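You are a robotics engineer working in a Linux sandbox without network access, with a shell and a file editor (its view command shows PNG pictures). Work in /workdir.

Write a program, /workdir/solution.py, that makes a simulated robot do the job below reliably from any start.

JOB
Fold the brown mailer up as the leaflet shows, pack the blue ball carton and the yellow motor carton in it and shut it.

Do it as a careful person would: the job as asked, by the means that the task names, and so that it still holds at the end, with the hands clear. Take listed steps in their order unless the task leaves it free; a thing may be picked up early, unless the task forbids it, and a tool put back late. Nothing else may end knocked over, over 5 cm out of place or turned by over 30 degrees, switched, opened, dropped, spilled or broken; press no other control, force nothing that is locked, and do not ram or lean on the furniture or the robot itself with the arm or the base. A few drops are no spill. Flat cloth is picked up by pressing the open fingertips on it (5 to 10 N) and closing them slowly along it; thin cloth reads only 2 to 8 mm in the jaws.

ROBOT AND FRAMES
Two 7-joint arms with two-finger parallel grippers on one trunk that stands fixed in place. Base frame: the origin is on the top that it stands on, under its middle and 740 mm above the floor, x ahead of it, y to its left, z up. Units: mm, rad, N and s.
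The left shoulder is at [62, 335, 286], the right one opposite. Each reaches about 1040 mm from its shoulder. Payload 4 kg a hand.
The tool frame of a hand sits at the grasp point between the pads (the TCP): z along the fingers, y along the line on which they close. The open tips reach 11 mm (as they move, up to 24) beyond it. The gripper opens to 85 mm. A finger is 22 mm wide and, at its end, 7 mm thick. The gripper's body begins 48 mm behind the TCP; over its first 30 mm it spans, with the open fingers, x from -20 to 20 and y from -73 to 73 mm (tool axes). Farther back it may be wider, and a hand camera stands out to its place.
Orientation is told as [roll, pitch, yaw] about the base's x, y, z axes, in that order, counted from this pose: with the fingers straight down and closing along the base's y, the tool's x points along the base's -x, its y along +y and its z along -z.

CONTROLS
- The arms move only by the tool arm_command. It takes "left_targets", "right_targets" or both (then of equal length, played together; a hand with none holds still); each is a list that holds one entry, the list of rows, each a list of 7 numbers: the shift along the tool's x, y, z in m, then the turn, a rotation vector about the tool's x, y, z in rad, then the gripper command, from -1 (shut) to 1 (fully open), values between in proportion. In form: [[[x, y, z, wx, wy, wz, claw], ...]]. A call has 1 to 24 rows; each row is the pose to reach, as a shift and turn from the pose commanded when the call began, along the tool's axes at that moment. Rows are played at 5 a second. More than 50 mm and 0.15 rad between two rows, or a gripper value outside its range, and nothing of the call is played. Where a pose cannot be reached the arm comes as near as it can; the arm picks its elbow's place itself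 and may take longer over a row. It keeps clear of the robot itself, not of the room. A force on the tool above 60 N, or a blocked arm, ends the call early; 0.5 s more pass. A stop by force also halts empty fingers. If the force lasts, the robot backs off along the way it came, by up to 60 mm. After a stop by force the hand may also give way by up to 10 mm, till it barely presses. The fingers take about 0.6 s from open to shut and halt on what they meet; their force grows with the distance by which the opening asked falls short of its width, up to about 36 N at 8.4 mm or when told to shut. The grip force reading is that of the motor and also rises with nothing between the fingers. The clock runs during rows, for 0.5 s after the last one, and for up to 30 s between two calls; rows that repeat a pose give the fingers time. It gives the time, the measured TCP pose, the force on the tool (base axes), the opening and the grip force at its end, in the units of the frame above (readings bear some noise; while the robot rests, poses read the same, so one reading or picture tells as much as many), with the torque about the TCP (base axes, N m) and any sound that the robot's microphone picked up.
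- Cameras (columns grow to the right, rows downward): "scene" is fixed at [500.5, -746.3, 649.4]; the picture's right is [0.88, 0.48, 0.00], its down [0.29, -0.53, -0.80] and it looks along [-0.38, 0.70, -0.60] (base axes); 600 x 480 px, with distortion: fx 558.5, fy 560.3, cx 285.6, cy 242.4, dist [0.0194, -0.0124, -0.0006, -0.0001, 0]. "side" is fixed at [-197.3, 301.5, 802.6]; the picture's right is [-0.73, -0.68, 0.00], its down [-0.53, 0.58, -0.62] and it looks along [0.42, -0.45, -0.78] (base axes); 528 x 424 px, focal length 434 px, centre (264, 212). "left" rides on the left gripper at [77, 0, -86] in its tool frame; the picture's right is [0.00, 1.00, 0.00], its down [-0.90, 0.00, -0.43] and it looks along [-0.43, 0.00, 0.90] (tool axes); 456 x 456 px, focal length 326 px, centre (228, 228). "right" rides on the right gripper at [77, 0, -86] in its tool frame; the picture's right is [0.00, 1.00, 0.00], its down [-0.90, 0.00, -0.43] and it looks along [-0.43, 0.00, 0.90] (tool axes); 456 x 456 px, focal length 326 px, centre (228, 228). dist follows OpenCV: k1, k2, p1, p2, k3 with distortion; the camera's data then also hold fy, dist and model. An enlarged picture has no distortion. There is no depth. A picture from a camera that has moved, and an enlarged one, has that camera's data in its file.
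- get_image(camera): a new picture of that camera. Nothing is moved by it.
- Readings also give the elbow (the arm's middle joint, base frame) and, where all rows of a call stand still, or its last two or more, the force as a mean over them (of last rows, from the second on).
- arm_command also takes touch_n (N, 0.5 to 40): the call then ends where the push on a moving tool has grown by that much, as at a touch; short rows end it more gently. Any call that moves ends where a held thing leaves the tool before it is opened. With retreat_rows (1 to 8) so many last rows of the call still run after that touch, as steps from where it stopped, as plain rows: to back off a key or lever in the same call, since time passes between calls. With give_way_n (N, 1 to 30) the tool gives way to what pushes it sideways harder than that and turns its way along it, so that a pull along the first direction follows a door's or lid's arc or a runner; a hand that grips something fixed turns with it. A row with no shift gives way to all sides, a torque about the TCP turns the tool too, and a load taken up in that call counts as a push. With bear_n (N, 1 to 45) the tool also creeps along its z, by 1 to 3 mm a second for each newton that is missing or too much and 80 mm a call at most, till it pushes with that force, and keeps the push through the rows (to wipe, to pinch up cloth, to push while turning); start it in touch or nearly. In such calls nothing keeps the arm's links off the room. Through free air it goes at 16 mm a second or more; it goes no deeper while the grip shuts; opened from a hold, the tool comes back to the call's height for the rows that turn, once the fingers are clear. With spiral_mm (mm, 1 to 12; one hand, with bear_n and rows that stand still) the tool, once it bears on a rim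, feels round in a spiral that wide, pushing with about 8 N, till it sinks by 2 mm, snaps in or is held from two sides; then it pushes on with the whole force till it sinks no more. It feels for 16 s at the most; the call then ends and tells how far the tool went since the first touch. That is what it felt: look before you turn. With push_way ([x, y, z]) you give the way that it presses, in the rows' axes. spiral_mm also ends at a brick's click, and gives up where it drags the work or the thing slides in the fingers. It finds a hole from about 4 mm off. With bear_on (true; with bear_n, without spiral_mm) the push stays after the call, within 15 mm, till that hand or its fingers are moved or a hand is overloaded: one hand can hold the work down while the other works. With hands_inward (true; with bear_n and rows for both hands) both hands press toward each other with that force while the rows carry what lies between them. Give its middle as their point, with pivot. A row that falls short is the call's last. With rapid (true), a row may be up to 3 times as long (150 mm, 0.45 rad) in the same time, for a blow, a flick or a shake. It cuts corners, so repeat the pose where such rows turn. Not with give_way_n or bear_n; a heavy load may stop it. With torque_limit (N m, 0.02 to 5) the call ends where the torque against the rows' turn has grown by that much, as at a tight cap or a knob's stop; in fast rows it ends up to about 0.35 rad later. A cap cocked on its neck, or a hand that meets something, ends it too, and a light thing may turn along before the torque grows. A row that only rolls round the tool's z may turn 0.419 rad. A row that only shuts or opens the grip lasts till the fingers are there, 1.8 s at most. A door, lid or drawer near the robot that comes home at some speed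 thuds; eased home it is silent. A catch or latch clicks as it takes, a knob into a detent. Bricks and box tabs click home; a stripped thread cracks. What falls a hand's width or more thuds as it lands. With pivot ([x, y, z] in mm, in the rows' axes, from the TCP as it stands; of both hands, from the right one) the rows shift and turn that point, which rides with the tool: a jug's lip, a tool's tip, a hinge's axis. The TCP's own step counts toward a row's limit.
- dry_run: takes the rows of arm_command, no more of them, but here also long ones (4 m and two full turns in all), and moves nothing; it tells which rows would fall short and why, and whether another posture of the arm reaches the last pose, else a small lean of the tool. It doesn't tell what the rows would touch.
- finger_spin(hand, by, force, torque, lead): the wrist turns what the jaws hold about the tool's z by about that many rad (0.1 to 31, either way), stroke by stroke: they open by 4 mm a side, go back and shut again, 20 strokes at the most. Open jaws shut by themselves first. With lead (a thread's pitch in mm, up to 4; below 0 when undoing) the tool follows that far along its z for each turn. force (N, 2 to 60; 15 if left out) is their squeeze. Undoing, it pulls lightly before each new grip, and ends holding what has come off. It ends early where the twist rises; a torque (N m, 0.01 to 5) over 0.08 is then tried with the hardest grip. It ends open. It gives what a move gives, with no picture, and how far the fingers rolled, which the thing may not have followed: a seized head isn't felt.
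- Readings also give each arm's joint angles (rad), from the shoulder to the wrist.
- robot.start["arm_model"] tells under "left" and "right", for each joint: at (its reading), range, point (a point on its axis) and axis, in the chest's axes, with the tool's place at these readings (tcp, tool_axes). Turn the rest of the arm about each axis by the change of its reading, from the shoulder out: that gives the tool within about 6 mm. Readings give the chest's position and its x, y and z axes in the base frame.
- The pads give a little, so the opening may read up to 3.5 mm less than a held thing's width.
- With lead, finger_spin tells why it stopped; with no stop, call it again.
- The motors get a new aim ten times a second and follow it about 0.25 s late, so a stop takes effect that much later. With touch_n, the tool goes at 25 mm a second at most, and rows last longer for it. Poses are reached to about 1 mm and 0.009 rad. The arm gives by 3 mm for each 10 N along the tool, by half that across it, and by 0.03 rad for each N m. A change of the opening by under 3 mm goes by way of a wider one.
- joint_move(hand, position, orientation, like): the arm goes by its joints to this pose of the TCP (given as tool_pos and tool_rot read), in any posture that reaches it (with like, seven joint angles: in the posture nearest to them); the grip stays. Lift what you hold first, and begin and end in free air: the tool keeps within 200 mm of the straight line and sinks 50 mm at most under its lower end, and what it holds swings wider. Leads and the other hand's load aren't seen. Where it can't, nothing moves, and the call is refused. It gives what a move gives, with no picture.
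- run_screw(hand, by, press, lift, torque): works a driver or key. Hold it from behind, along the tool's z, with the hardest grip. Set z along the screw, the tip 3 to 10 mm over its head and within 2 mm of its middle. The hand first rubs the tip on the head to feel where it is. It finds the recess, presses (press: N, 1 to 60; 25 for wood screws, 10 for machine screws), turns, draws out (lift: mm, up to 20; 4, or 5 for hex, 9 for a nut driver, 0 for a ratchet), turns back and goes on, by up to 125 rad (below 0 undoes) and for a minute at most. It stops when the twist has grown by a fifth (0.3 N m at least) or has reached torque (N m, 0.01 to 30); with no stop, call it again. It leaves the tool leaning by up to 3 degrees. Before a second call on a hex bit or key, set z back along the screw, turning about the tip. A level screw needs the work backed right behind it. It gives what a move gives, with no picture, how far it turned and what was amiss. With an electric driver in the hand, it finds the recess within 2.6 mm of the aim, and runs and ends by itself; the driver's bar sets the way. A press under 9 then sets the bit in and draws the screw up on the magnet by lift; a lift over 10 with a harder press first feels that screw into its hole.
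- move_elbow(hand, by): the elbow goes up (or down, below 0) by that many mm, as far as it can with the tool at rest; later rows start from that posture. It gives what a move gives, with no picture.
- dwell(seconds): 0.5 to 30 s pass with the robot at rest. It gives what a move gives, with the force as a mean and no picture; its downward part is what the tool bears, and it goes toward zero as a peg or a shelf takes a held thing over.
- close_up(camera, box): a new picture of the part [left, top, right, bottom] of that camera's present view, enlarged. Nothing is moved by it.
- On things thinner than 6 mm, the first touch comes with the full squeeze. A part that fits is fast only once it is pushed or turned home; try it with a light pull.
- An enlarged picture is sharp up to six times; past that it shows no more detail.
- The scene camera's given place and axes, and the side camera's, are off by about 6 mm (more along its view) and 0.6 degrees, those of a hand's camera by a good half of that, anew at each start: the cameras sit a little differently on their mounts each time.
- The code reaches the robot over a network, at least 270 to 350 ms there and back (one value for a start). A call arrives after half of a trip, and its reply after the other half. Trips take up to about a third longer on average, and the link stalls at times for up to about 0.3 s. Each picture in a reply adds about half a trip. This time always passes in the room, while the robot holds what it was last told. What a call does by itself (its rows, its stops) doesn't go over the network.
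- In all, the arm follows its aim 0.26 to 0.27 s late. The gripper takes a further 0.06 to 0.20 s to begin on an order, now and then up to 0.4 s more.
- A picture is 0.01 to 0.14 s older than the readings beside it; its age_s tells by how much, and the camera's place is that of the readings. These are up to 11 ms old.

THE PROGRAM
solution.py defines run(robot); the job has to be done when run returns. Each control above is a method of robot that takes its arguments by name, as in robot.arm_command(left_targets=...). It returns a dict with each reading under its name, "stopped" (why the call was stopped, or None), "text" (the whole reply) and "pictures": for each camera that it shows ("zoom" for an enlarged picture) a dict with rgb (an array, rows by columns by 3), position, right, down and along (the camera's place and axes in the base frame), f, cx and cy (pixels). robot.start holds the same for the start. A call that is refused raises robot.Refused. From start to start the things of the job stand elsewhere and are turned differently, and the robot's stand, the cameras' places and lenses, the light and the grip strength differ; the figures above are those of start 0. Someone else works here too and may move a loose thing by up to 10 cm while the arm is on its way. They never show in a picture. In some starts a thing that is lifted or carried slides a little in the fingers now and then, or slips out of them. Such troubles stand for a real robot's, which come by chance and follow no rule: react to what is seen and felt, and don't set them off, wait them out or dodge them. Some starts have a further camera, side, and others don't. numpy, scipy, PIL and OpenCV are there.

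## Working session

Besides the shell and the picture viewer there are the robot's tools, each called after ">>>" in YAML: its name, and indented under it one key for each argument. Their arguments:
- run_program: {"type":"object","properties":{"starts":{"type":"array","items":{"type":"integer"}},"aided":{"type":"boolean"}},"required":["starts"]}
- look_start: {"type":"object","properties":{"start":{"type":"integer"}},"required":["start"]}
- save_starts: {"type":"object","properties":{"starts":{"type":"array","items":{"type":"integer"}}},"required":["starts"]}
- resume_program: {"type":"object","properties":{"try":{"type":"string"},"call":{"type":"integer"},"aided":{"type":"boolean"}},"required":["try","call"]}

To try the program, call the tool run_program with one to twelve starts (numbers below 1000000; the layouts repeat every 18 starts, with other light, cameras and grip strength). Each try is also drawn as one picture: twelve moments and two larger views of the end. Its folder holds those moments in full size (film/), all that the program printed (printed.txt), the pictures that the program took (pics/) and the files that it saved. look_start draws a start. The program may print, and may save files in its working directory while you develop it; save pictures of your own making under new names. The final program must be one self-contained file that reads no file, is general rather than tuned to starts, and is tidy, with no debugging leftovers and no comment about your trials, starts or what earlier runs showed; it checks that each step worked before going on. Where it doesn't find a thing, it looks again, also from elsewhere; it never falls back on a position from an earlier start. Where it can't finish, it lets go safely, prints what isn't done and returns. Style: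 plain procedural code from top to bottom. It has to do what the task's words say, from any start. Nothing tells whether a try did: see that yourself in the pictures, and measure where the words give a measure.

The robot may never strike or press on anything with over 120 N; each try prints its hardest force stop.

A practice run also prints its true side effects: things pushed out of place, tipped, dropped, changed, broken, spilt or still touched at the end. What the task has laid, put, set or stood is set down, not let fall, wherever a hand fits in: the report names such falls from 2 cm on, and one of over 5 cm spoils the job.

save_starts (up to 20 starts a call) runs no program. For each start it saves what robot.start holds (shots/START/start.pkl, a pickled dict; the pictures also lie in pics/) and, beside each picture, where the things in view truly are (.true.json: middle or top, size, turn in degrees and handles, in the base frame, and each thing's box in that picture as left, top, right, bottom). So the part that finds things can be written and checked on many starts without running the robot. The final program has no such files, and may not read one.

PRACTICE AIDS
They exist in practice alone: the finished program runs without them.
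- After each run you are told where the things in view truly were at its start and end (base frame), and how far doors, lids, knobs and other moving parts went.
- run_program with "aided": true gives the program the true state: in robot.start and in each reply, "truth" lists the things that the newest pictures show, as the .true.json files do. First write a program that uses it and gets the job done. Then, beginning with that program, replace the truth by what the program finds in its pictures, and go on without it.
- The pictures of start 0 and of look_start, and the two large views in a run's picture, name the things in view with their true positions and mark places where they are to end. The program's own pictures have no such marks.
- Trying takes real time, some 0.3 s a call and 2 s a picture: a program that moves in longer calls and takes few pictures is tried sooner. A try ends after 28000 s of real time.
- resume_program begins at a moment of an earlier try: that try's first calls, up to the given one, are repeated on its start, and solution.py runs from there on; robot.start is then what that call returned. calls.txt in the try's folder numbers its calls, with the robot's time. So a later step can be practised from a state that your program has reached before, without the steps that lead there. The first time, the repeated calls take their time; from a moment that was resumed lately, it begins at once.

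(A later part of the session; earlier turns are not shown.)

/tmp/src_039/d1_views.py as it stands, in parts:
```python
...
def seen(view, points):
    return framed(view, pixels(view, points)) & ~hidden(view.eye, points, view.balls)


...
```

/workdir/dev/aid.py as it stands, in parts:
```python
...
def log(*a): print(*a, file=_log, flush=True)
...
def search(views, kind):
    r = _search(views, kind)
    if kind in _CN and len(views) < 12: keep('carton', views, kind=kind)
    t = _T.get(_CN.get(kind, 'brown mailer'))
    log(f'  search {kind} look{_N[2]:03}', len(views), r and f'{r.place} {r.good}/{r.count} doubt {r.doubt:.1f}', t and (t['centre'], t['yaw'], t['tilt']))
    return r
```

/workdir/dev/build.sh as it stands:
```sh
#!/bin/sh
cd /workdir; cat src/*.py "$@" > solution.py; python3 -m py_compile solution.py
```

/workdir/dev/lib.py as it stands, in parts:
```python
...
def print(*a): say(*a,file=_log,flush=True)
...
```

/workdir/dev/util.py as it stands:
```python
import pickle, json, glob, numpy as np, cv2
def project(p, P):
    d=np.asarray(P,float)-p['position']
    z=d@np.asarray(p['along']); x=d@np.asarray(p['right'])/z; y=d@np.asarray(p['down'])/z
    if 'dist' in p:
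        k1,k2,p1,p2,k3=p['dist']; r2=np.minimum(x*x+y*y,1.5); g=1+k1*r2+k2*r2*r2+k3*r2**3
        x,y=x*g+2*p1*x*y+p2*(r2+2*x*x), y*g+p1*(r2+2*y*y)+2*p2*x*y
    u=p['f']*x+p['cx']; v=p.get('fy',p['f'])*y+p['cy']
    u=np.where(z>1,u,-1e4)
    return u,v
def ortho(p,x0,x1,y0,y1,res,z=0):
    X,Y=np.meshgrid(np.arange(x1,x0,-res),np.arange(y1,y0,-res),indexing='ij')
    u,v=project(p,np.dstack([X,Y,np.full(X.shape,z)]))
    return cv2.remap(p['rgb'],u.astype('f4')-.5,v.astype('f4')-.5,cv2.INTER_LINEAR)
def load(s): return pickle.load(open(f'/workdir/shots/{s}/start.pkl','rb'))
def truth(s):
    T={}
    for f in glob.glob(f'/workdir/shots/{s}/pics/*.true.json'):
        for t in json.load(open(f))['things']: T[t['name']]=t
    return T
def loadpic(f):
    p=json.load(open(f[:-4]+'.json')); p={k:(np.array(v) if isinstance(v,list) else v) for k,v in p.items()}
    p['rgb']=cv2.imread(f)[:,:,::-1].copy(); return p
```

```bash
cd /workdir && cat > /tmp/q22.py <<'EOF'
import re,glob,numpy as np,sys
sys.path.insert(0,'/workdir/dev'); import util
for f in sorted(glob.glob('/workdir/runs/03[56789]_*/log.txt')):
    n=int(f.split('start')[1].split('/')[0]); T=util.truth(n%18); out=[]; seen=set()
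    for l in open(f):
        m=re.search(r'search (blue|yellow|mailer).*\(\[(.*?), (.*?), (.*?)\], (.*?), (.*?)\)',l)
        if m and m[1] not in seen:
            seen.add(m[1]); t=[v for k,v in T.items() if k=={'blue':'blue ball carton','yellow':'yellow motor carton','mailer':'brown mailer'}[m[1]]][0]
            out.append(f"{m[1]} {np.hypot(float(m[2])-t['centre'][0],float(m[3])-t['centre'][1]):.0f}")
    print(f.split('/')[-2],*out,end=' | ')
EOF
python3 /tmp/q22.py; echo; sed -n '/^#274/,/^#279/p' runs/037_start0/log.txt | cut -c1-330; ls runs/039_start22; tail -5 runs/039_start22/printed.txt | cut -c1-600
```

```text
035_start0 mailer 0 blue 0 yellow 0 | 035_start1 mailer 0 blue 0 yellow 0 | 035_start2 mailer 0 blue 0 yellow 0 | 035_start4 mailer 0 blue 0 yellow 0 | 035_start6 mailer 0 blue 0 yellow 0 | 035_start9 mailer 0 blue 0 yellow 0 | 036_start0 mailer 0 blue 0 yellow 0 | 036_start1 mailer 0 blue 0 yellow 0 | 036_start16 mailer 0 blue 0 yellow 0 | 036_start2 mailer 0 blue 0 yellow 0 | 036_start4 mailer 0 blue 0 yellow 0 | 036_start6 mailer 0 blue 0 yellow 0 | 036_start8 mailer 0 blue 0 yellow 0 | 036_start9 mailer 0 blue 0 yellow 0 | 037_start0 mailer 0 blue 0 yellow 0 | 037_start16 mailer 0 blue 0 yellow 0 | 037_start2 mailer 0 blue 0 yellow 0 | 037_start3 mailer 0 blue 0 yellow 0 | 037_start4 mailer 0 blue 0 yellow 0 | 037_start5 mailer 0 blue 0 yellow 0 | 037_start6 mailer 0 blue 0 yellow 0 | 037_start9 mailer 0 blue 0 yellow 0 | 038_start11 mailer 0 blue 0 yellow 0 | 038_start15 mailer 0 blue 0 yellow 0 | 039_start22 mailer 1 blue 0 yellow 0 | 039_start24 mailer 0 blue 0 yellow 0 | 039_start25 mailer 0 blue 1 yellow 1 | 039_start27 mailer 0 blue 0 yellow 0 | 039_start28 mailer 0 blue 0 yellow 0 | 039_start29 mailer 0 blue 1 yellow 1 | 039_start30 mailer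 0 blue 0 yellow 0 | 039_start31 mailer 0 blue 0 yellow 0 | 039_start32 mailer 0 blue 0 yellow 0 | 039_start33 mailer 0 blue 0 yellow 0 | 039_start35 mailer 0 blue 0 yellow 0 | 
#274 990/606 arm_c pack>move_carton>pick_up r tip[382 304  17] F[ 0.4 -0.1 -0.4] w64.0 q[ 1.1  0.9 -0.1  1.7 -0.4  0.9 -0.8] front=90 back=85 +fe=90 +be=89 +o=90 +t=87 +i=92 -fe=90 -be=89 -o=90 -t=89 -i=91 @300,-324,75  
#275 993/608 arm_c pack>move_carton>pick_up r tip[382 305  14] F[0.5 0.8 0.3] w43.9 q[ 1.1  0.9 -0.1  1.7 -0.4  0.9 -0.8] front=90 back=85 +fe=90 +be=89 +o=90 +t=87 +i=92 -fe=90 -be=89 -o=90 -t=89 -i=91 @300,-324,75  
#276 996/610 arm_c pack>move_carton>pick_up r tip[381 306 104] F[ 0.2 -0.4 -1.9] w43.9 q[ 1.2  0.7 -0.   1.6 -0.4  1.1 -0.9] front=90 back=85 +fe=90 +be=89 +o=90 +t=87 +i=92 -fe=90 -be=89 -o=90 -t=89 -i=91 @300,-324,75  
#277 1004/616 arm_c pack>move_carton>carry r tip[-27   6 107] F[ 0.3  0.1 -1.5] w43.9 q[ 0.1  0.5  0.3  2.1 -0.2  1.1  0.1] front=90 back=85 +fe=90 +be=89 +o=90 +t=87 +i=92 -fe=90 -be=89 -o=90 -t=89 -i=91 @301,-436,84  
  look024 ['sc', 'si', 'ri'] 89/101 doubt 2.0 0.8s [ 0.3 -0.3  0.9] {}
#281 1012/620 arm_c pack>move_carton>set_down r tip[-29   5  95] F[-0.1 -0.  -2.5] w43.9 q[-0.1  0.6  0.4  2.  -0.   1.1  0.4] front=90 back=85 +fe=90 +be=89 +o=90 +t=87 +i=92 -fe=90 -be=89 -o=90 -t=89 -i=91 @301,-436,84  
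#282 1018/626 arm_c pack>move_carton>set_down r tip[-27   6  13] F[0.1 0.  0.5] w43.9 q[-0.2  0.7  0.3  2.  -0.1  0.8  0.4] front=90 back=85 +fe=90 +be=89 +o=90 +t=87 +i=92 -fe=90 -be=89 -o=90 -t=89 -i=91 @301,-436,84 stopped in row 23 (right hand): the force on the tool changed by as much as was asked; the 
#283 1019/627 arm_c pack>move_carton>set_down r tip[-26   6  14] F[0.3 0.  0.3] w51.0 q[-0.2  0.7  0.3  2.  -0.1  0.8  0.4] front=90 back=85 +fe=90 +be=89 +o=90 +t=87 +i=92 -fe=90 -be=89 -o=90 -t=89 -i=91 @301,-436,84  
#284 1021/630 arm_c pack>move_carton>set_down r tip[-27   5 174] F[-0.8  0.5  0.5] w51.0 q[-0.1  0.4  0.4  1.9  0.   1.3  0.4] front=90 back=85 +fe=90 +be=89 +o=90 +t=87 +i=92 -fe=90 -be=89 -o=90 -t=89 -i=91 @301,-436,84  
  search blue look025 3 [ 296.7 -462.8   -4.8] 23/23 doubt 2.3 ([296.0, -462.0, 12.0], -5.0, 0)
== pack rt=1024 front=90 back=85 +fe=90 +be=89 +o=90 +t=87 +i=92 -fe=90 -be=89 -o=90 -t=89 -i=91 @301,-436,84
  search yellow look026 2 [ 91.5 198.4  15.1] 20/20 doubt 9.8 ([91.0, 200.0, 14.0], 15.0, 0)
#290 1035/642 joint find_carton>go_and_see>swing_to l tip[678 128 321] F[0.3 0.3 0.3] w0.2 q[-1.2 -0.1 -1.2  1.8 -0.2  1.7 -0.3] front=90 back=85 +fe=90 +be=89 +o=90 +t=87 +i=92 -fe=90 -be=89 -o=90 -t=89 -i=91 @301,-436,84  
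  search yellow look027 3 [ 91.1 197.8  14.5] 41/41 doubt 3.4 ([91.0, 200.0, 14.0], 15.0, 0)
  choose 1 0.0s [ 301.3 -436.3 -275.1] side 0 margin 45 {'work': 'right'} {'work': 0} {'work': 0.0}
#292 1040/646 joint park>travel>swing_to l tip[ 787 -193  796] F[-1.1  0.  -0.5] w0.2 q[-0.7 -0.3 -0.4  1.3 -0.5  0.8  0.4] front=90 back=85 +fe=90 +be=89 +o=90 +t=87 +i=92 -fe=90 -be=89 -o=90 -t=89 -i=91 @301,-436,84  
#293 1042/648 arm_c pick_up>travel>rise r tip[-26   6 282] F[-0.7  0.2 -0.5] w51.0 q[-0.1  0.3  0.4  1.7  0.1  1.6  0.4] front=90 back=85 +fe=90 +be=89 +o=90 +t=87 +i=92 -fe=90 -be=89 -o=90 -t=89 -i=91 @301,-436,84  
#294 1047/653 joint pick_up>travel>swing_to r tip[611 270 281] F[ 0.2 -0.6  0. ] w51.0 q[ 1.3  0.7 -0.   0.9 -0.4  1.7 -1.1] front=90 back=85 +fe=90 +be=89 +o=90 +t=87 +i=92 -fe=90 -be=89 -o=90 -t=89 -i=91 @301,-436,84  
#295 1049/655 arm_c move_carton>pick_up>travel r tip[613 269 147] F[-0.2  1.1 -0.6] w56.2 q[ 1.3  0.8 -0.   1.2 -0.4  1.4 -0.9] front=90 back=85 +fe=90 +be=89 +o=90 +t=87 +i=92 -fe=90 -be=89 -o=90 -t=89 -i=91 @301,-436,84  
#297 1051/657 arm_c pack>move_carton>pick_up r tip[612 269  49] F[ 0.8 -0.1 -0.1] w56.2 q[ 1.3  0.9 -0.   1.3 -0.4  1.2 -0.8] front=90 back=85 +fe=90 +be=89 +o=90 +t=87 +i=92 -fe=90 -be=89 -o=90 -t=89 -i=91 @301,-436,84  
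#298 1054/659 arm_c pack>move_carton>pick_up r tip[613 270  19] F[-0.   0.1 -0.1] w56.2 q[ 1.3  1.  -0.   1.3 -0.4  1.1 -0.8] front=90 back=85 +fe=90 +be=89 +o=90 +t=87 +i=92 -fe=90 -be=89 -o=90 -t=89 -i=91 @301,-436,84  
#299 1056/661 arm_c pack>move_carton>pick_up r tip[613 271  16] F[ 0.  -0.5  0.8] w36.1 q[ 1.3  1.  -0.   1.3 -0.4  1.1 -0.8] front=90 back=85 +fe=90 +be=89 +o=90 +t=87 +i=92 -fe=90 -be=89 -o=90 -t=89 -i=91 @301,-436,84  
#300 1058/664 arm_c pack>move_carton>pick_up r tip[613 271 107] F[ 0.1  0.4 -0.1] w36.1 q[ 1.3  0.9 -0.   1.2 -0.4  1.3 -0.9] front=90 back=85 +fe=90 +be=89 +o=90 +t=87 +i=92 -fe=90 -be=89 -o=90 -t=89 -i=91 @301,-436,84  
#301 1066/669 arm_c pack>move_carton>carry r tip[ 91  13 104] F[ 0.2  0.2 -0.5] w36.1 q[ 0.2  0.5  0.3  2.  -0.1  1.1  0.2] front=90 back=85 +fe=90 +be=89 +o=90 +t=87 +i=92 -fe=90 -be=89 -o=90 -t=89 -i=91 @301,-436,84  
#302 1069/671 arm_c pack>move_carton>carry r tip[ 30   7 105] F[ 0.4 -0.5 -0.5] w36.1 q[ 0.   0.5  0.4  2.  -0.1  1.1  0.3] front=90 back=85 +fe=90 +be=89 +o=90 +t=87 +i=92 -fe=90 -be=89 -o=90 -t=89 -i=91 @301,-436,84  
  look028 ['sc', 'si', 'ri'] 101/101 doubt 1.2 0.1s [-0.3 -0.8  0.4] {}
#306 1074/673 arm_c pack>move_carton>set_down r tip[31  7 96] F[ 0.8 -0.4 -0.2] w36.1 q[ 0.   0.5  0.4  2.  -0.1  1.1  0.3] front=90 back=85 +fe=90 +be=89 +o=90 +t=87 +i=92 -fe=90 -be=89 -o=90 -t=89 -i=91 @301,-436,84  
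#307 1081/679 arm_c pack>move_carton>set_down r tip[31  7 15] F[-0.2  0.5  0.3] w36.1 q[-0.   0.7  0.3  2.1 -0.1  0.8  0.3] front=90 back=85 +fe=90 +be=89 +o=90 +t=87 +i=92 -fe=90 -be=89 -o=90 -t=89 -i=91 @301,-436,84 stopped in row 22 (right hand): the force on the tool changed by as much as was asked; the 
#308 1082/680 arm_c pack>move_carton>set_down r tip[31  7 16] F[-0.2 -0.  -0.6] w42.7 q[-0.   0.7  0.3  2.1 -0.1  0.8  0.3] front=90 back=85 +fe=90 +be=89 +o=90 +t=87 +i=92 -fe=90 -be=89 -o=90 -t=89 -i=91 @302,-434,85  
#309 1085/683 arm_c pack>move_carton>set_down r tip[ 31   6 178] F[0.8 0.4 0.4] w42.7 q[ 0.   0.4  0.4  1.9 -0.   1.3  0.2] front=90 back=85 +fe=90 +be=89 +o=90 +t=87 +i=92 -fe=90 -be=89 -o=90 -t=89 -i=91 @302,-434,85  
  search yellow look029 3 [ 302.  -403.9   -3.6] 33/33 doubt 3.8 ([302.0, -404.0, 13.0], -5.0, 0)
== pack rt=1088 front=90 back=85 +fe=90 +be=89 +o=90 +t=87 +i=92 -fe=90 -be=89 -o=90 -t=89 -i=91 @302,-434,85
  choose 1 0.0s [ 300.7 -436.8 -275.6] side 1 margin -4 {'work': 'left', 'hold_lid': 'right'} {'work': 0, 'hold_lid': (0, 1)} {'work': 20.0, 'hold_lid': 0.0}
  choose 4083 0.9s [ 330. -350.   75.] side 1 margin 38 {'work': 'left', 'hold_lid': 'right'} {'work': 0, 'hold_lid': (0, 1)} {'work': -20.0, 'hold_lid': 0.0}
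#313 1093/688 arm_c take_hold>approach>rise r tip[ 30   5 282] F[ 0.6 -0.1 -0.3] w42.7 q[0.  0.2 0.4 1.7 0.  1.6 0.2] front=90 back=85 +fe=90 +be=89 +o=90 +t=87 +i=92 -fe=90 -be=89 -o=90 -t=89 -i=91 @302,-434,85  
#314 1097/692 joint take_hold>approach>swing_to r tip[ 59 -54 278] F[-0.9 -0.5  0.9] w42.7 q[0.1 0.  0.1 1.9 0.2 1.3 1.4] front=90 back=85 +fe=90 +be=89 +o=90 +t=87 +i=92 -fe=90 -be=89 -o=90 -t=89 -i=91 @302,-434,85  
  look030 ['sc', 'si', 'ri'] 228/228 doubt 0.5 0.1s [-1.1 -0.3 -0.4] {}
#318 1102/696 arm_c slide>take_hold>approach r tip[ 60 -54  80] F[-0.4  0.2 -0.2] w34.1 q[0.  0.4 0.  2.3 0.3 0.6 1.2] front=90 back=85 +fe=90 +be=89 +o=90 +t=87 +i=92 -fe=90 -be=89 -o=90 -t=89 -i=91 @302,-434,85  
#319 1105/699 arm_c arrange>slide>take_hold r tip[ 57 -55  27] F[0.1 0.1 0.4] w34.1 q[0.1 0.5 0.1 2.3 0.4 0.4 1.1] front=90 back=85 +fe=90 +be=89 +o=90 +t=87 +i=92 -fe=90 -be=89 -o=90 -t=89 -i=91 @302,-434,85  
#320 1109/701 arm_c arrange>slide>take_hold r tip[ 57 -55  26] F[ 0.3 -0.5  0.1] w2.7 q[0.1 0.5 0.1 2.3 0.4 0.4 1.1] front=90 back=85 +fe=90 +be=89 +o=90 +t=87 +i=92 -fe=90 -be=89 -o=90 -t=89 -i=91 @302,-433,85  
#321 1118/705 arm_c fold_wing>arrange>slide r tip[135 -85  28] F[ 0.1  0.5 -3.3] w2.7 q[0.3 0.6 0.1 2.1 0.2 0.5 0.9] front=90 back=85 +fe=90 +be=89 +o=90 +t=87 +i=92 -fe=90 -be=89 -o=90 -t=89 -i=91 @331,-348,75  
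#322 1120/706 arm_c fold_wing>arrange>slide r tip[ 59 -55  26] F[ 0.3  0.6 -2.3] w2.7 q[0.3 0.6 0.1 2.1 0.2 0.5 0.9] front=90 back=85 +fe=90 +be=89 +o=90 +t=87 +i=92 -fe=90 -be=89 -o=90 -t=89 -i=91 @332,-348,75  
  look031 ['sc', 'si', 'ri'] 141/143 doubt 1.3 0.1s [-0.  -0.5 -0. ] {}
#326 1126/708 arm_c fold_wing>let_go>set_grip r tip[ 57 -54  27] F[ 0.1 -0.3 -0.4] w29.8 q[0.3 0.6 0.1 2.1 0.2 0.5 0.9] front=90 back=85 +fe=90 +be=89 +o=90 +t=87 +i=92 -fe=90 -be=89 -o=90 -t=89 -i=91 @332,-348,75  
#327 1128/710 arm_c fold_wing>let_go r tip[ 56 -52  78] F[0.  0.3 0.4] w29.8 q[0.2 0.4 0.  2.1 0.2 0.7 0.9] front=90 back=85 +fe=90 +be=89 +o=90 +t=87 +i=92 -fe=90 -be=89 -o=90 -t=89 -i=91 @332,-348,75  
#328 1129/712 arm_c fold_wing>let_go>rise r tip[ 55 -51 276] F[ 0.4 -0.7 -0.5] w29.8 q[ 0.2  0.1 -0.   1.8  0.2  1.3  1.1] front=90 back=85 +fe=90 +be=89 +o=90 +t=87 +i=92 -fe=90 -be=89 -o=90 -t=89 -i=91 @332,-348,75  
#329 1132/714 joint enter>approach>swing_to r tip[  0  72 277] F[0.2 0.3 0.3] w29.8 q[ 0.  -0.2  0.   2.1  0.   1.3  1.3] front=90 back=85 +fe=90 +be=89 +o=90 +t=87 +i=92 -fe=90 -be=89 -o=90 -t=89 -i=91 @332,-348,75  
  look032 ['sc', 'si', 'ri'] 216/217 doubt 1.0 0.1s [-0.   0.1  0. ] {}
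#333 1136/717 arm_c pinch_lid>enter>approach r tip[  0  73 231] F[-1.5  0.5  0.6] w64.0 q[ 0.  -0.2  0.   2.2  0.   1.1  1.3] front=90 back=85 +fe=90 +be=89 +o=90 +t=87 +i=92 -fe=90 -be=89 -o=90 -t=89 -i=91 @332,-348,75  
#334 1139/720 arm_c fold_wing>pinch_lid r tip[  0  73 157] F[0.4 0.5 0.1] w64.0 q[ 0.  -0.1  0.   2.4  0.   0.8  1.3] front=90 back=85 +fe=90 +be=89 +o=90 +t=87 +i=92 -fe=90 -be=89 -o=90 -t=89 -i=91 @332,-348,75  
#335 1144/724 arm_c fold_wing>pinch_lid r tip[ -1  63 151] F[ 0.  -0.4 -0.3] w2.6 q[ 0.  -0.   0.   2.4  0.   0.8  1.3] front=90 back=85 lid=4 +fe=90 +be=89 +o=90 +t=87 +i=92 -fe=90 -be=89 -o=90 -t=89 -i=91 @331,-347,75  
#336 1161/730 joint enter>approach>swing_to l tip[187 102 281] F[ 0.3 -0.1  0.9] w0.2 q[ 1.5  0.3  0.9  1.9 -1.   1.  -1.5] front=90 back=85 lid=5 +fe=90 +be=89 +o=90 +t=87 +i=92 -fe=90 -be=89 -o=90 -t=89 -i=91 @330,-347,75  
#337 1165/732 arm_c fold_wing>enter>approach l tip[186 102 117] F[ 0.5 -0.1  0. ] w0.2 q[ 1.3  0.6  0.7  2.1 -1.5  0.9 -0.9] front=90 back=85 lid=5 +fe=90 +be=89 +o=90 +t=87 +i=92 -fe=90 -be=89 -o=90 -t=89 -i=91 @330,-347,75  
#338 1169/734 arm_c fold_wing>sweep l tip[126 102 116] F[-0.3  0.1  0. ] w0.2 q[ 1.4  0.7  0.7  2.  -1.6  0.9 -1. ] front=90 back=85 lid=5 +fe=90 +be=89 +o=90 +t=87 +i=92 -fe=90 -be=89 -o=90 -t=89 -i=91 @330,-347,75  
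#339 1182/740 arm_c fold_wing>sweep l tip[ 57  36 115] F[ 0.9 -0.9  0.1] w0.2 q[ 1.1  1.1  0.6  0.8 -1.1  1.6 -1.1] front=90 back=85 lid=5 +fe=90 +be=89 +o=90 +t=87 +i=92 +w=150 -fe=90 -be=89 -o=90 -t=89 -i=91 @330,-347,75  
#340 1185/741 arm_c fold_wing>sweep l tip[ 54  43 115] F[ 0.9 -2.  -1.5] w0.2 q[ 1.1  1.1  0.6  0.8 -1.1  1.6 -1.1] front=90 back=85 lid=5 +fe=90 +be=89 +o=90 +t=87 +i=92 +w=164 -fe=90 -be=89 -o=90 -t=89 -i=91 @329,-347,75  
#341 1193/746 dwell fold_wing>sweep>wait front=90 back=85 lid=5 +fe=90 +be=89 +o=90 +t=87 +i=92 +w=164 -fe=90 -be=89 -o=90 -t=89 -i=91 @329,-347,75  
#342 1199/749 arm_c fold_wing>sweep l tip[167  22 115] F[-0.3 -0.1 -0.1] w0.2 q[ 1.   0.9  0.6  1.4 -1.2  1.4 -0.9] front=90 back=85 lid=5 +fe=90 +be=89 +o=90 +t=87 +i=92 +w=96 -fe=90 -be=89 -o=90 -t=89 -i=91 @329,-347,75  
#343 1202/751 arm_c fold_wing>rise l tip[170  23 281] F[0.8 0.9 0.5] w0.2 q[ 1.   0.7  0.7  1.2 -1.1  1.6 -1.2] front=90 back=85 lid=5 +fe=90 +be=89 +o=90 +t=87 +i=92 +w=96 -fe=90 -be=89 -o=90 -t=89 -i=91 @329,-347,75  
#344 1204/752 arm_c fold_wing>let_go>set_grip r tip[ -1  62 154] F[-0.1  0.1  0.4] w49.8 q[ 0.  -0.   0.   2.4  0.   0.8  1.3] front=90 back=85 +fe=90 +be=89 +o=90 +t=87 +i=92 +w=96 -fe=90 -be=89 -o=90 -t=89 -i=91 @329,-347,75  
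#345 1206/754 arm_c fold_wing>let_go r tip[  1  62 205] F[0.6 0.3 0.8] w49.8 q[ 0.  -0.1  0.   2.3  0.   1.   1.3] front=90 back=85 +fe=90 +be=89 +o=90 +t=87 +i=92 +w=96 -fe=90 -be=89 -o=90 -t=89 -i=91 @329,-347,75  
#346 1207/755 arm_c fold_wing>let_go>rise r tip[ -2  64 282] F[ 0.4 -0.5 -0.8] w49.8 q[ 0.  -0.2  0.   2.1  0.   1.3  1.3] front=90 back=85 +fe=90 +be=89 +o=90 +t=87 +i=92 +w=96 -fe=90 -be=89 -o=90 -t=89 -i=91 @329,-347,75  
  look033 ['sc', 'si', 'le', 'ri'] 292/300 doubt 0.6 0.4s [-0.  -0.7 -0.2] {}
== fold_wing rt=1211 front=90 back=85 +fe=90 +be=89 +o=90 +t=87 +i=92 +w=96 -fe=90 -be=89 -o=90 -t=89 -i=91 @329,-347,75
  choose 1 0.0s [ 329.  -347.7 -285.2] side -1 margin 24 {'work': 'right', 'hold_lid': 'left'} {'work': 0, 'hold_lid': (12, 1)} {'work': 0.0, 'hold_lid': 0.0}
#351 1216/762 joint park>travel>swing_to r tip[-202    4  319] F[-0.3  0.   0.1] w49.8 q[-0.6 -0.   0.2  1.8  0.   1.4 -0. ] front=90 back=85 +fe=90 +be=89 +o=90 +t=87 +i=92 +w=96 -fe=90 -be=89 -o=90 -t=89 -i=91 @329,-347,75  
#352 1220/767 joint enter>approach>swing_to l tip[  0  72 276] F[ 0.5 -0.4 -0.8] w0.2 q[ 1.2  0.9  0.   0.6 -0.1  1.5 -2.5] front=90 back=85 +fe=90 +be=89 +o=90 +t=87 +i=92 +w=96 -fe=90 -be=89 -o=90 -t=89 -i=91 @329,-347,75  
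  look034 ['sc', 'si', 'le', 'ri'] 279/281 doubt 0.5 0.1s [-0.1 -0.1  0.1] {}
#357 1225/770 arm_c pinch_lid>enter>approach l tip[ -1  70 233] F[-0.5  0.6  0. ] w64.4 q[ 1.2  0.9  0.   0.8 -0.1  1.4 -2.5] front=90 back=85 +fe=90 +be=89 +o=90 +t=87 +i=92 +w=96 -fe=90 -be=89 -o=90 -t=89 -i=91 @329,-347,75  
#358 1229/774 arm_c fold_wing>pinch_lid l tip[  1  71 159] F[1.9 0.6 2.2] w64.4 q[ 1.2  0.9  0.   0.9 -0.2  1.2 -2.5] front=90 back=85 +fe=90 +be=89 +o=90 +t=87 +i=92 +w=96 -fe=90 -be=89 -o=90 -t=89 -i=91 @329,-347,75  
#359 1234/777 arm_c fold_wing>pinch_lid l tip[ -1  61 153] F[-0.2  0.4  2.7] w3.1 q[ 1.2  0.9  0.   0.9 -0.1  1.2 -2.5] front=90 back=85 lid=4 flap=3 +fe=90 +be=89 +o=90 +t=87 +i=92 +w=96 -fe=90 -be=89 -o=90 -t=89 -i=91 @329,-347,75  
#360 1242/780 joint enter>approach>swing_to r tip[-189  102  283] F[-0.9 -0.4 -0.4] w49.8 q[-1.4  0.2  0.   1.9 -0.3  1.7 -0.4] front=90 back=85 lid=4 +fe=90 +be=89 +o=90 +t=87 +i=92 +w=96 -fe=90 -be=89 -o=90 -t=89 -i=91 @329,-347,75  
< truncated lines 74-77 >
...] front=90 back=85 lid=4 +fe=90 +be=89 +o=90 +t=87 +i=92 +w=96 -fe=90 -be=89 -o=90 -t=88 -i=91 -w=169 @329,-346,76  
#365 1275/796 dwell fold_wing>sweep>wait front=90 back=85 lid=4 +fe=90 +be=89 +o=90 +t=87 +i=92 +w=96 -fe=90 -be=89 -o=90 -t=88 -i=91 -w=169 @329,-346,75  
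#366 1279/799 arm_c fold_wing>sweep r tip[-167   21  117] F[ 0.   0.2 -0.1] w0.0 q[-1.1  0.6 -0.1  1.8 -0.2  1.3 -0.3] front=90 back=85 lid=4 +fe=90 +be=89 +o=90 +t=87 +i=92 +w=96 -fe=90 -be=89 -o=90 -t=88 -i=91 -w=99 @329,-347,75  
#367 1282/801 arm_c fold_wing>rise r tip[-165   21  279] F[-0.4  0.5  0.3] w0.0 q[-1.1  0.4 -0.2  1.6 -0.2  1.7 -0.4] front=90 back=85 lid=4 +fe=90 +be=89 +o=90 +t=87 +i=92 +w=96 -fe=90 -be=89 -o=90 -t=88 -i=91 -w=99 @329,-347,75  
#368 1285/802 arm_c fold_wing>let_go>set_grip l tip[  0  62 156] F[1.3 1.  2.4] w50.1 q[ 1.2  0.9  0.   0.9 -0.1  1.2 -2.5] front=90 back=85 lid=4 +fe=90 +be=89 +o=90 +t=87 +i=92 +w=96 -fe=90 -be=89 -o=90 -t=88 -i=91 -w=99 @328,-346,75  
#369 1286/804 arm_c fold_wing>let_go l tip[ -1  63 206] F[-0.6  0.4  0. ] w50.1 q[ 1.2  0.9  0.   0.8 -0.2  1.3 -2.5] front=90 back=85 +fe=90 +be=89 +o=90 +t=87 +i=92 +w=96 -fe=90 -be=89 -o=90 -t=88 -i=91 -w=99 @328,-346,75  
#370 1287/805 arm_c fold_wing>let_go>rise l tip[  0  61 280] F[ 0.  -0.1 -1.6] w50.1 q[ 1.2  0.9  0.   0.5 -0.2  1.6 -2.5] front=90 back=85 +fe=90 +be=89 +o=90 +t=87 +i=92 +w=96 -fe=90 -be=89 -o=90 -t=88 -i=91 -w=99 @328,-346,75  
  look035 ['sc', 'si', 'le', 'ri'] 284/286 doubt 0.7 0.4s [-0.1  0.1  0.7] {}
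== fold_wing rt=1291 front=90 back=85 +fe=90 +be=89 +o=90 +t=87 +i=92 +w=96 -fe=90 -be=89 -o=90 -t=88 -i=91 -w=99 @328,-346,75
  choose 1 0.0s [ 327.9 -345.9 -284.3] side 0 margin -66 {'bend': 'right', 'tuck': 'right', 'hold_back': 'left'} {'bend': 1, 'tuck': 1, 'hold_back': 0} {'bend': 0.0, 'tuck': 0.0, 'hold_back': 0.0}
  choose 4520 1.3s [ 240. -470.  -15.] side 0 margin 37 {'bend': 'right', 'tuck': 'right', 'hold_back': 'left'} {'bend': 1, 'tuck': 1, 'hold_back': 0} {'bend': 0.0, 'tuck': 0.0, 'hold_back': 0.0}
#375 1301/818 joint park>travel>swing_to l tip[475  22 319] F[ 0.1  0.2 -0.2] w50.1 q[ 1.1  0.3  0.8  1.5 -0.2  1.5  0.2] front=90 back=85 +fe=90 +be=89 +o=90 +t=87 +i=92 +w=96 -fe=90 -be=89 -o=90 -t=88 -i=91 -w=99 @328,-346,75  
#376 1306/823 joint take_hold>approach>swing_to r tip[ 58 -54 276] F[-0.  -0.3  0.2] w0.0 q[ 0.2  0.1 -0.   1.7  0.2  1.3  1. ] front=90 back=85 +fe=90 +be=89 +o=90 +t=87 +i=92 +w=96 -fe=90 -be=89 -o=90 -t=88 -i=91 -w=99 @328,-346,75  
  look036 ['sc', 'si', 'ri'] 265/270 doubt 0.5 0.1s [-0.6 -1.5  0.1] {}
#380 1311/827 arm_c slide>take_hold>approach r tip[ 58 -52  77] F[-0.9 -0.2  0.3] w34.1 q[0.2 0.4 0.  2.1 0.2 0.7 0.9] front=90 back=85 +fe=90 +be=89 +o=90 +t=87 +i=92 +w=96 -fe=90 -be=89 -o=90 -t=88 -i=91 -w=99 @328,-346,75  
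#381 1313/830 arm_c arrange>slide>take_hold r tip[ 58 -53  27] F[ 0.1 -0.1  0.5] w34.1 q[0.2 0.6 0.  2.1 0.3 0.5 0.8] front=90 back=85 +fe=90 +be=89 +o=90 +t=87 +i=92 +w=96 -fe=90 -be=89 -o=90 -t=88 -i=91 -w=99 @328,-346,76  
#382 1317/832 arm_c arrange>slide>take_hold r tip[ 58 -53  27] F[-0.2  0.3  0.5] w2.7 q[0.2 0.6 0.  2.1 0.3 0.5 0.8] front=90 back=85 +fe=90 +be=89 +o=90 +t=87 +i=92 +w=96 -fe=90 -be=89 -o=90 -t=88 -i=91 -w=99 @327,-345,75  
#383 1323/834 arm_c shut_lid>arrange>slide r tip[-69 -52  27] F[ 1.3 -1.   1.7] w2.7 q[-0.1  0.6  0.2  2.2  0.1  0.6  0.7] front=90 back=85 +fe=90 +be=89 +o=90 +t=87 +i=92 +w=96 -fe=90 -be=89 -o=90 -t=88 -i=91 -w=99 @285,-409,30  
#384 1328/836 arm_c shut_lid>arrange>slide r tip[ -66 -111   28] F[ 0.5  0.1 -2. ] w2.7 q[-0.4  0.6  0.3  2.2 -0.2  0.6  0.6] front=90 back=85 +fe=90 +be=89 +o=90 +t=87 +i=92 +w=96 -fe=90 -be=89 -o=90 -t=88 -i=91 -w=99 @242,-471,-15  
#385 1332/838 arm_c shut_lid>arrange>slide r tip[ 58 -55  27] F[ 0.   0.  -0.3] w2.7 q[-0.4  0.6  0.3  2.2 -0.2  0.6  0.6] front=90 back=85 +fe=90 +be=89 +o=90 +t=87 +i=92 +w=96 -fe=90 -be=89 -o=90 -t=88 -i=91 -w=99 @242,-471,-15  
  look037 ['sc', 'si', 'ri'] 64/65 doubt 2.2 0.1s [ 0.  -0.7 -0.2] {}
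#389 1348/844 joint look>go_and_see>swing_to l tip[-20 248 271] F[0.4 0.  0.1] w50.1 q[ 0.9  0.4  0.   1.8 -1.1  0.7  1.7] front=90 back=85 +fe=90 +be=89 +o=90 +t=87 +i=92 +w=96 -fe=90 -be=89 -o=90 -t=88 -i=91 -w=99 @242,-471,-15  
  look038 ['sc', 'si', 'ri', 'le'] 137/138 doubt 0.6 0.1s [-0.1 -1.6  0.2] {}
#391 1352/846 arm_c shut_lid>let_go>set_grip r tip[ 55 -53  27] F[-1.9  0.4 -0.7] w30.2 q[-0.4  0.6  0.3  2.2 -0.2  0.6  0.6] front=90 back=85 +fe=90 +be=89 +o=90 +t=87 +i=92 +w=96 -fe=90 -be=89 -o=90 -t=88 -i=91 -w=99 @242,-471,-15  
#392 1354/848 arm_c shut_lid>let_go r tip[ 57 -53  79] F[-0.3 -0.3 -0.2] w30.2 q[-0.4  0.5  0.4  2.1 -0.1  0.8  0.6] front=90 back=85 +fe=90 +be=89 +o=90 +t=87 +i=92 +w=96 -fe=90 -be=89 -o=90 -t=88 -i=91 -w=99 @242,-471,-15  
#393 1356/849 arm_c shut_lid>let_go>rise r tip[ 57 -52 277] F[1.1 0.1 0.4] w30.2 q[-0.3  0.1  0.4  1.8  0.   1.4  0.5] front=90 back=85 +fe=90 +be=89 +o=90 +t=87 +i=92 +w=96 -fe=90 -be=89 -o=90 -t=88 -i=91 -w=99 @242,-471,-15  
#394 1365/861 joint enter>approach>swing_to l tip[  1 114 285] F[0.1 0.  0.1] w50.1 q[ 1.   0.6  0.   1.3 -0.8  0.8 -1.9] front=90 back=85 +fe=90 +be=89 +o=90 +t=87 +i=92 +w=96 -fe=90 -be=89 -o=90 -t=88 -i=91 -w=99 @242,-471,-15  
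  look039 ['sc', 'si', 'le', 'ri'] 198/202 doubt 0.4 0.1s [-0.3 -0.8  0.1] {}
#399 1371/865 arm_c shut_lid>enter>approach l tip[ -3 113  24] F[-0.1  0.2  0.1] w0.0 q[ 0.8  1.1 -0.5  1.5 -1.1  0.2 -1.2] front=90 back=85 +fe=90 +be=89 +o=90 +t=87 +i=92 +w=96 -fe=90 -be=89 -o=90 -t=88 -i=91 -w=99 @242,-471,-15  
#400 1373/866 arm_c shut_lid l tip[-2 75 25] F[ 0.1 -0.4 -0.6] w0.0 q[ 0.9  1.1 -0.3  1.4 -1.1  0.3 -1.3] front=90 back=85 +fe=90 +be=89 +o=90 +t=87 +i=92 +w=96 -fe=90 -be=89 -o=90 -t=88 -i=91 -w=99 @242,-471,-15  
#401 1375/868 arm_c shut_lid l tip[-1 68 26] F[-0.1  0.2  0.6] w0.0 q[ 0.9  1.1 -0.3  1.4 -1.1  0.3 -1.3] front=90 back=85 +fe=90 +be=89 +o=90 +t=87 +i=92 +w=96 -fe=90 -be=89 -o=90 -t=88 -i=91 -w=99 @242,-471,-15  
#402 1377/870 joint enter>approach>swing_to r tip[  0  72 276] F[-0.7 -0.3 -0.6] w30.2 q[-0.3 -0.2  0.   2.1  0.   1.3  0.1] front=90 back=85 +fe=90 +be=89 +o=90 +t=87 +i=92 +w=96 -fe=90 -be=89 -o=90 -t=88 -i=91 -w=99 @242,-471,-15  
#403 1379/872 arm_c pinch_lid>enter>approach r tip[ -2  71 232] F[ 0.2  0.7 -0.9] w64.1 q[-0.3 -0.2  0.   2.2  0.   1.1  0.1] front=90 back=85 +fe=90 +be=89 +o=90 +t=87 +i=92 +w=96 -fe=90 -be=89 -o=90 -t=88 -i=91 -w=99 @242,-471,-15  
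#404 1382/874 arm_c shut_lid>bend_flap>pinch_lid r tip[  0  71 181] F[0.2 0.3 0.3] w64.1 q[-0.3 -0.1  0.   2.3 -0.   0.9  0.1] front=90 back=85 +fe=90 +be=89 +o=90 +t=87 +i=92 +w=96 -fe=90 -be=89 -o=90 -t=88 -i=91 -w=99 @242,-471,-15  
#405 1386/878 arm_c shut_lid>bend_flap>pinch_lid r tip[  0  62 175] F[-0.7 -0.3 -0.1] w2.8 q[-0.3 -0.1  0.1  2.3  0.   0.9  0.1] front=90 back=85 lid=4 +fe=90 +be=89 +o=90 +t=87 +i=92 +w=96 -fe=90 -be=89 -o=90 -t=88 -i=91 -w=99 @242,-471,-15  
#406 1395/881 arm_c shut_lid>bend_flap r tip[  1  53 170] F[ 0.9 -1.3  0.6] w2.8 q[-1.1  0.8  0.3  2.  -0.6  1.6  1.6] front=90 back=85 lid=5 flap=70 +fe=90 +be=89 +o=90 +t=87 +i=92 +w=96 -fe=90 -be=89 -o=90 -t=88 -i=91 -w=99 @243,-470,-15  
#407 1405/887 dwell shut_lid>bend_flap>wait front=90 back=85 lid=5 flap=70 +fe=90 +be=89 +o=90 +t=87 +i=92 +w=96 -fe=90 -be=89 -o=90 -t=88 -i=91 -w=99 @243,-470,-15  
#408 1409/890 arm_c shut_lid>bend_flap r tip[  1  56 173] F[ 0.4 -1.4 -0.5] w29.9 q[-0.8  0.4  0.4  2.2 -0.5  1.3  1.3] front=90 back=85 flap=39 +fe=90 +be=89 +o=90 +t=87 +i=92 +w=96 -fe=90 -be=89 -o=90 -t=88 -i=91 -w=99 @242,-470,-15  
#409 1411/891 arm_c shut_lid>bend_flap r tip[ -1  11 228] F[-0.1 -0.2  0.6] w29.9 q[-0.9  0.3  0.4  2.  -0.4  1.5  1.2] front=90 back=85 flap=39 +fe=90 +be=89 +o=90 +t=87 +i=92 +w=96 -fe=90 -be=89 -o=90 -t=88 -i=91 -w=99 @242,-470,-15  
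#410 1412/892 arm_c enter>approach>rise r tip[  1  12 281] F[-0.2 -0.3 -0.6] w29.9 q[-0.8  0.2  0.4  1.9 -0.4  1.7  1.1] front=90 back=85 flap=39 +fe=90 +be=89 +o=90 +t=87 +i=92 +w=96 -fe=90 -be=89 -o=90 -t=88 -i=91 -w=99 @242,-470,-15  
#411 1415/896 joint enter>approach>swing_to r tip[  0  84 277] F[-0.3  0.6  0.1] w29.9 q[-0.6 -0.2  0.   2.1 -0.2  1.3  0.5] front=90 back=85 flap=39 +fe=90 +be=89 +o=90 +t=87 +i=92 +w=96 -fe=90 -be=89 -o=90 -t=88 -i=91 -w=99 @242,-470,-15  
#412 1417/897 arm_c shut_lid>enter>approach r tip[  1  86 215] F[ 0.6  0.1 -0.9] w29.9 q[-0.6 -0.1  0.   2.2 -0.3  1.1  0.5] front=90 back=85 flap=39 +fe=90 +be=89 +o=90 +t=87 +i=92 +w=96 -fe=90 -be=89 -o=90 -t=88 -i=91 -w=99 @242,-470,-15  
#413 1419/899 arm_c shut_lid r tip[ -1  55 206] F[-0.4 -0.9  0.6] w29.9 q[-0.7 -0.   0.1  2.2 -0.3  1.1  0.7] front=90 back=85 lid=6 flap=41 +fe=90 +be=89 +o=90 +t=87 +i=92 +w=96 -fe=90 -be=89 -o=90 -t=88 -i=91 -w=99 @242,-470,-15  
#414 1423/901 arm_c shut_lid r tip[  0  18 192] F[-0.2  1.4  1.1] w34.7 q[-0.7  0.   0.2  2.2 -0.2  1.1  0.8] front=90 back=90 lid=12 flap=51 +fe=90 +be=90 +o=90 +t=87 +i=92 +w=96 -fe=90 -be=90 -o=90 -t=88 -i=91 -w=99 @242,-470,-15  
#415 1428/904 arm_c shut_lid r tip[  0 -10 169] F[0.6 1.2 1.7] w44.2 q[-0.8  0.1  0.2  2.2 -0.3  1.   0.9] front=90 back=91 lid=26 flap=56 +fe=90 +be=90 +o=90 +t=87 +i=92 +w=96 -fe=90 -be=90 -o=90 -t=88 -i=91 -w=99 @242,-470,-15  
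#416 1431/906 arm_c shut_lid r tip[  0 -27 146] F[ 0.8 -0.9  1.7] w45.0 q[-0.9  0.3  0.2  2.2 -0.3  1.1  1.1] front=90 back=91 lid=37 flap=66 +fe=90 +be=90 +o=90 +t=87 +i=92 +w=96 -fe=90 -be=90 -o=90 -t=88 -i=91 -w=99 @242,-470,-15  
#417 1434/908 arm_c shut_lid r tip[ -1 -31 131] F[ 0.2 -1.9  2.7] w45.0 q[-1.   0.4  0.2  2.1 -0.4  1.1  1.3] front=90 back=91 lid=44 flap=73 +fe=90 +be=90 +o=90 +t=87 +i=92 +w=96 -fe=90 -be=90 -o=90 -t=88 -i=91 -w=99 @242,-466,-14  
#418 1437/909 arm_c shut_lid r tip[ -1 -23 119] F[-0.4 -3.1  3.9] w45.0 q[-1.   0.5  0.2  2.1 -0.4  1.1  1.3] front=90 back=91 lid=45 flap=92 +fe=90 +be=90 +o=90 +t=87 +i=92 +w=96 -fe=90 -be=90 -o=90 -t=88 -i=91 -w=99 @242,-465,-14  
#419 1439/910 arm_c shut_lid r tip[ -1 -15 112] F[-1.4 -3.9  3.2] w45.0 q[-1.   0.5  0.2  2.1 -0.5  1.1  1.3] front=90 back=91 lid=46 flap=108 +fe=90 +be=90 +o=90 +t=87 +i=92 +w=96 -fe=90 -be=90 -o=90 -t=88 -i=91 -w=99 @242,-465,-14  
#420 1442/912 arm_c shut_lid r tip[ -1 -18  97] F[-1.1 -4.2  2.9] w45.0 q[-1.   0.5  0.2  2.2 -0.5  1.   1.3] front=90 back=91 lid=53 flap=110 +fe=90 +be=90 +o=90 +t=87 +i=92 +w=96 -fe=90 -be=90 -o=90 -t=88 -i=91 -w=99 @242,-466,-14  
#421 1444/913 arm_c shut_lid r tip[ -1 -21  85] F[ 0.4 -3.6  3.5] w46.0 q[-1.   0.5  0.2  2.2 -0.5  1.   1.3] front=90 back=91 lid=60 flap=108 +fe=90 +be=90 +o=90 +t=87 +i=92 +w=96 -fe=90 -be=90 -o=90 -t=88 -i=91 -w=99 @242,-465,-14  
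#422 1446/915 arm_c shut_lid r tip[  0 -23  80] F[ 0.3 -0.8  3.4] w44.8 q[-0.9  0.4  0.2  2.3 -0.4  0.8  1.2] front=90 back=91 lid=67 flap=105 +fe=90 +be=90 +o=90 +t=87 +i=92 +w=96 -fe=90 -be=90 -o=90 -t=88 -i=91 -w=99 @242,-466,-14  
#423 1448/916 arm_c shut_lid r tip[  0 -37  78] F[0.5 1.4 2.5] w70.9 q[-0.8  0.3  0.2  2.3 -0.4  0.6  1.1] front=90 back=91 lid=69 flap=104 +fe=90 +be=90 +o=90 +t=87 +i=92 +w=96 -fe=90 -be=90 -o=90 -t=88 -i=91 -w=99 @242,-467,-15  
#424 1450/918 arm_c shut_lid r tip[  0 -43  71] F[1.2 0.2 2. ] w73.0 q[-0.8  0.4  0.2  2.4 -0.4  0.6  1.1] front=90 back=91 lid=77 flap=100 +fe=90 +be=90 +o=90 +t=87 +i=92 +w=96 -fe=90 -be=90 -o=90 -t=88 -i=91 -w=99 @241,-469,-15  
#425 1451/919 arm_c shut_lid r tip[ -1 -44  61] F[ 1.3 -0.2  2.5] w73.0 q[-0.8  0.4  0.2  2.4 -0.4  0.5  1.1] front=89 back=91 lid=86 flap=93 +fe=90 +be=90 +o=90 +t=87 +i=92 +w=96 -fe=90 -be=90 -o=90 -t=88 -i=91 -w=99 @241,-469,-15  
#426 1453/920 arm_c shut_lid r tip[ -1 -44  56] F[ 0.4 -0.4  2.5] w73.0 q[-0.8  0.4  0.2  2.4 -0.4  0.5  1.1] front=89 back=91 lid=91 flap=89 +fe=90 +be=90 +o=90 +t=87 +i=92 +w=96 -fe=90 -be=90 -o=90 -t=88 -i=91 -w=99 @241,-469,-15  
#427 1461/926 dwell shut_lid>wait front=89 back=91 lid=91 flap=88 +fe=90 +be=90 +o=90 +t=87 +i=92 +w=96 -fe=90 -be=90 -o=90 -t=88 -i=91 -w=99 @241,-469,-15  
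#428 1464/928 arm_c shut_lid r tip[  0 -43 116] F[-0.2 -0.1  0.1] w72.5 q[-0.7  0.2  0.3  2.3 -0.3  0.7  0.9] front=89 back=91 lid=91 flap=88 +fe=90 +be=90 +o=90 +t=87 +i=92 +w=96 -fe=90 -be=90 -o=90 -t=88 -i=91 -w=99 @241,-469,-15  
#429 1465/930 arm_c shut_lid>rise r tip[  1 -43 287] F[0.3 0.2 0. ] w72.5 q[-0.6 -0.1  0.3  1.9 -0.1  1.3  0.7] front=89 back=91 lid=91 flap=88 +fe=90 +be=90 +o=90 +t=87 +i=92 +w=96 -fe=90 -be=90 -o=90 -t=88 -i=91 -w=99 @241,-469,-15  
#430 1466/932 arm_c shut_lid l tip[ -2 112  28] F[-0.4  0.3  0.1] w0.0 q[ 0.8  1.  -0.4  1.5 -1.1  0.2 -1.2] front=89 back=91 lid=91 flap=88 +fe=90 +be=90 +o=90 +t=87 +i=92 +w=96 -fe=90 -be=90 -o=90 -t=88 -i=91 -w=99 @241,-469,-15  
#431 1467/933 arm_c shut_lid>let_go l tip[ -1 114  78] F[-0.9  0.8  0.3] w0.0 q[ 0.9  0.9 -0.3  1.5 -1.1  0.4 -1.3] front=89 back=91 lid=91 flap=88 +fe=90 +be=90 +o=90 +t=87 +i=92 +w=96 -fe=90 -be=90 -o=90 -t=88 -i=91 -w=99 @241,-469,-15  
#432 1469/935 arm_c shut_lid>let_go>rise l tip[ -2 112 282] F[-0.  -0.7  0.5] w0.0 q[ 1.   0.6  0.   1.3 -0.8  0.8 -1.9] front=89 back=91 lid=91 flap=88 +fe=90 +be=90 +o=90 +t=87 +i=92 +w=96 -fe=90 -be=90 -o=90 -t=88 -i=91 -w=99 @241,-469,-15  
  look040 ['sc', 'si', 'le', 'ri'] 167/175 doubt 0.5 0.3s [0.4 0.4 0.4] {}
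== shut_lid rt=1472 front=89 back=91 lid=91 flap=88 +fe=90 +be=90 +o=90 +t=87 +i=93 +w=96 -fe=90 -be=90 -o=90 -t=88 -i=91 -w=99 @241,-469,-15
!! back_off None
#437 1478/944 joint park>travel>swing_to l tip[ 29 616 316] F[ 0.4  0.  -0.3] w0.0 q[ 1.1  0.3  0.8  1.5 -0.2  1.5  0.2] front=89 back=91 lid=91 flap=88 +fe=90 +be=90 +o=90 +t=87 +i=93 +w=96 -fe=90 -be=90 -o=90 -t=88 -i=91 -w=99 @241,-469,-15  
#438 1481/947 joint park>travel>swing_to r tip[-135 -202  324] F[ 0.4 -0.5  0.1] w72.5 q[-1.4 -0.   0.2  1.8  0.   1.4  0. ] front=89 back=91 lid=91 flap=88 +fe=90 +be=90 +o=90 +t=87 +i=93 +w=96 -fe=90 -be=90 -o=90 -t=88 -i=91 -w=99 @241,-469,-15  
calls.txt
film
film.png
log.txt
look001.pkl
look002.pkl
look003.pkl
look004.pkl
look005.pkl
look006.pkl
look007.pkl
look008.pkl
look009.pkl
look010.pkl
look011.pkl
look012.pkl
look013.pkl
look014.pkl
look015.pkl
look016.pkl
look017.pkl
look018.pkl
look019.pkl
look020.pkl
look021.pkl
look022.pkl
look023.pkl
look024.pkl
look025.pkl
look026.pkl
look027.pkl
look028.pkl
look029.pkl
look030.pkl
look031.pkl
look032.pkl
look033.pkl
look034.pkl
look035.pkl
look036.pkl
pics
printed.txt
solution.py
state035.pkl
state060.pkl
state099.pkl
state126.pkl
state162.pkl
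state196.pkl
state235.pkl
state263.pkl
state288.pkl
state313.pkl
state354.pkl
state415.pkl
#35 t63 survey; #60 t137 raise_front; #99 t223 raise_back; #126 t276 fold_ears; #162 t351 fold_ears; #196 t427 roll_side; #235 t520 roll_side; #263 t571 pack; #288 t621 pack; #313 t670 fold_wing; #354 t752 fold_wing; #415 t870 shut_lid; The mailer is folded, packed and shut.
```

```bash
cd /workdir && sh dev/build.sh dev/aid.py && python3 dev/t3.py 3
```

```text
3 survey [45]raise_f [37 @326,-176,-179]raise_b [35 @326,-176,136]fold_ea [42 @266,-116,-44]fold_ea [37 @266,-86,-59]roll_si [38 @236,-146,166]roll_si [45]pack [45]pack [41 @266,-146,-134]fold_wi [37 @296,-116,-44]fold_wi [36 @236,-86,-74]shut_li The mailer is folded, packed and shut.
    831 19
```

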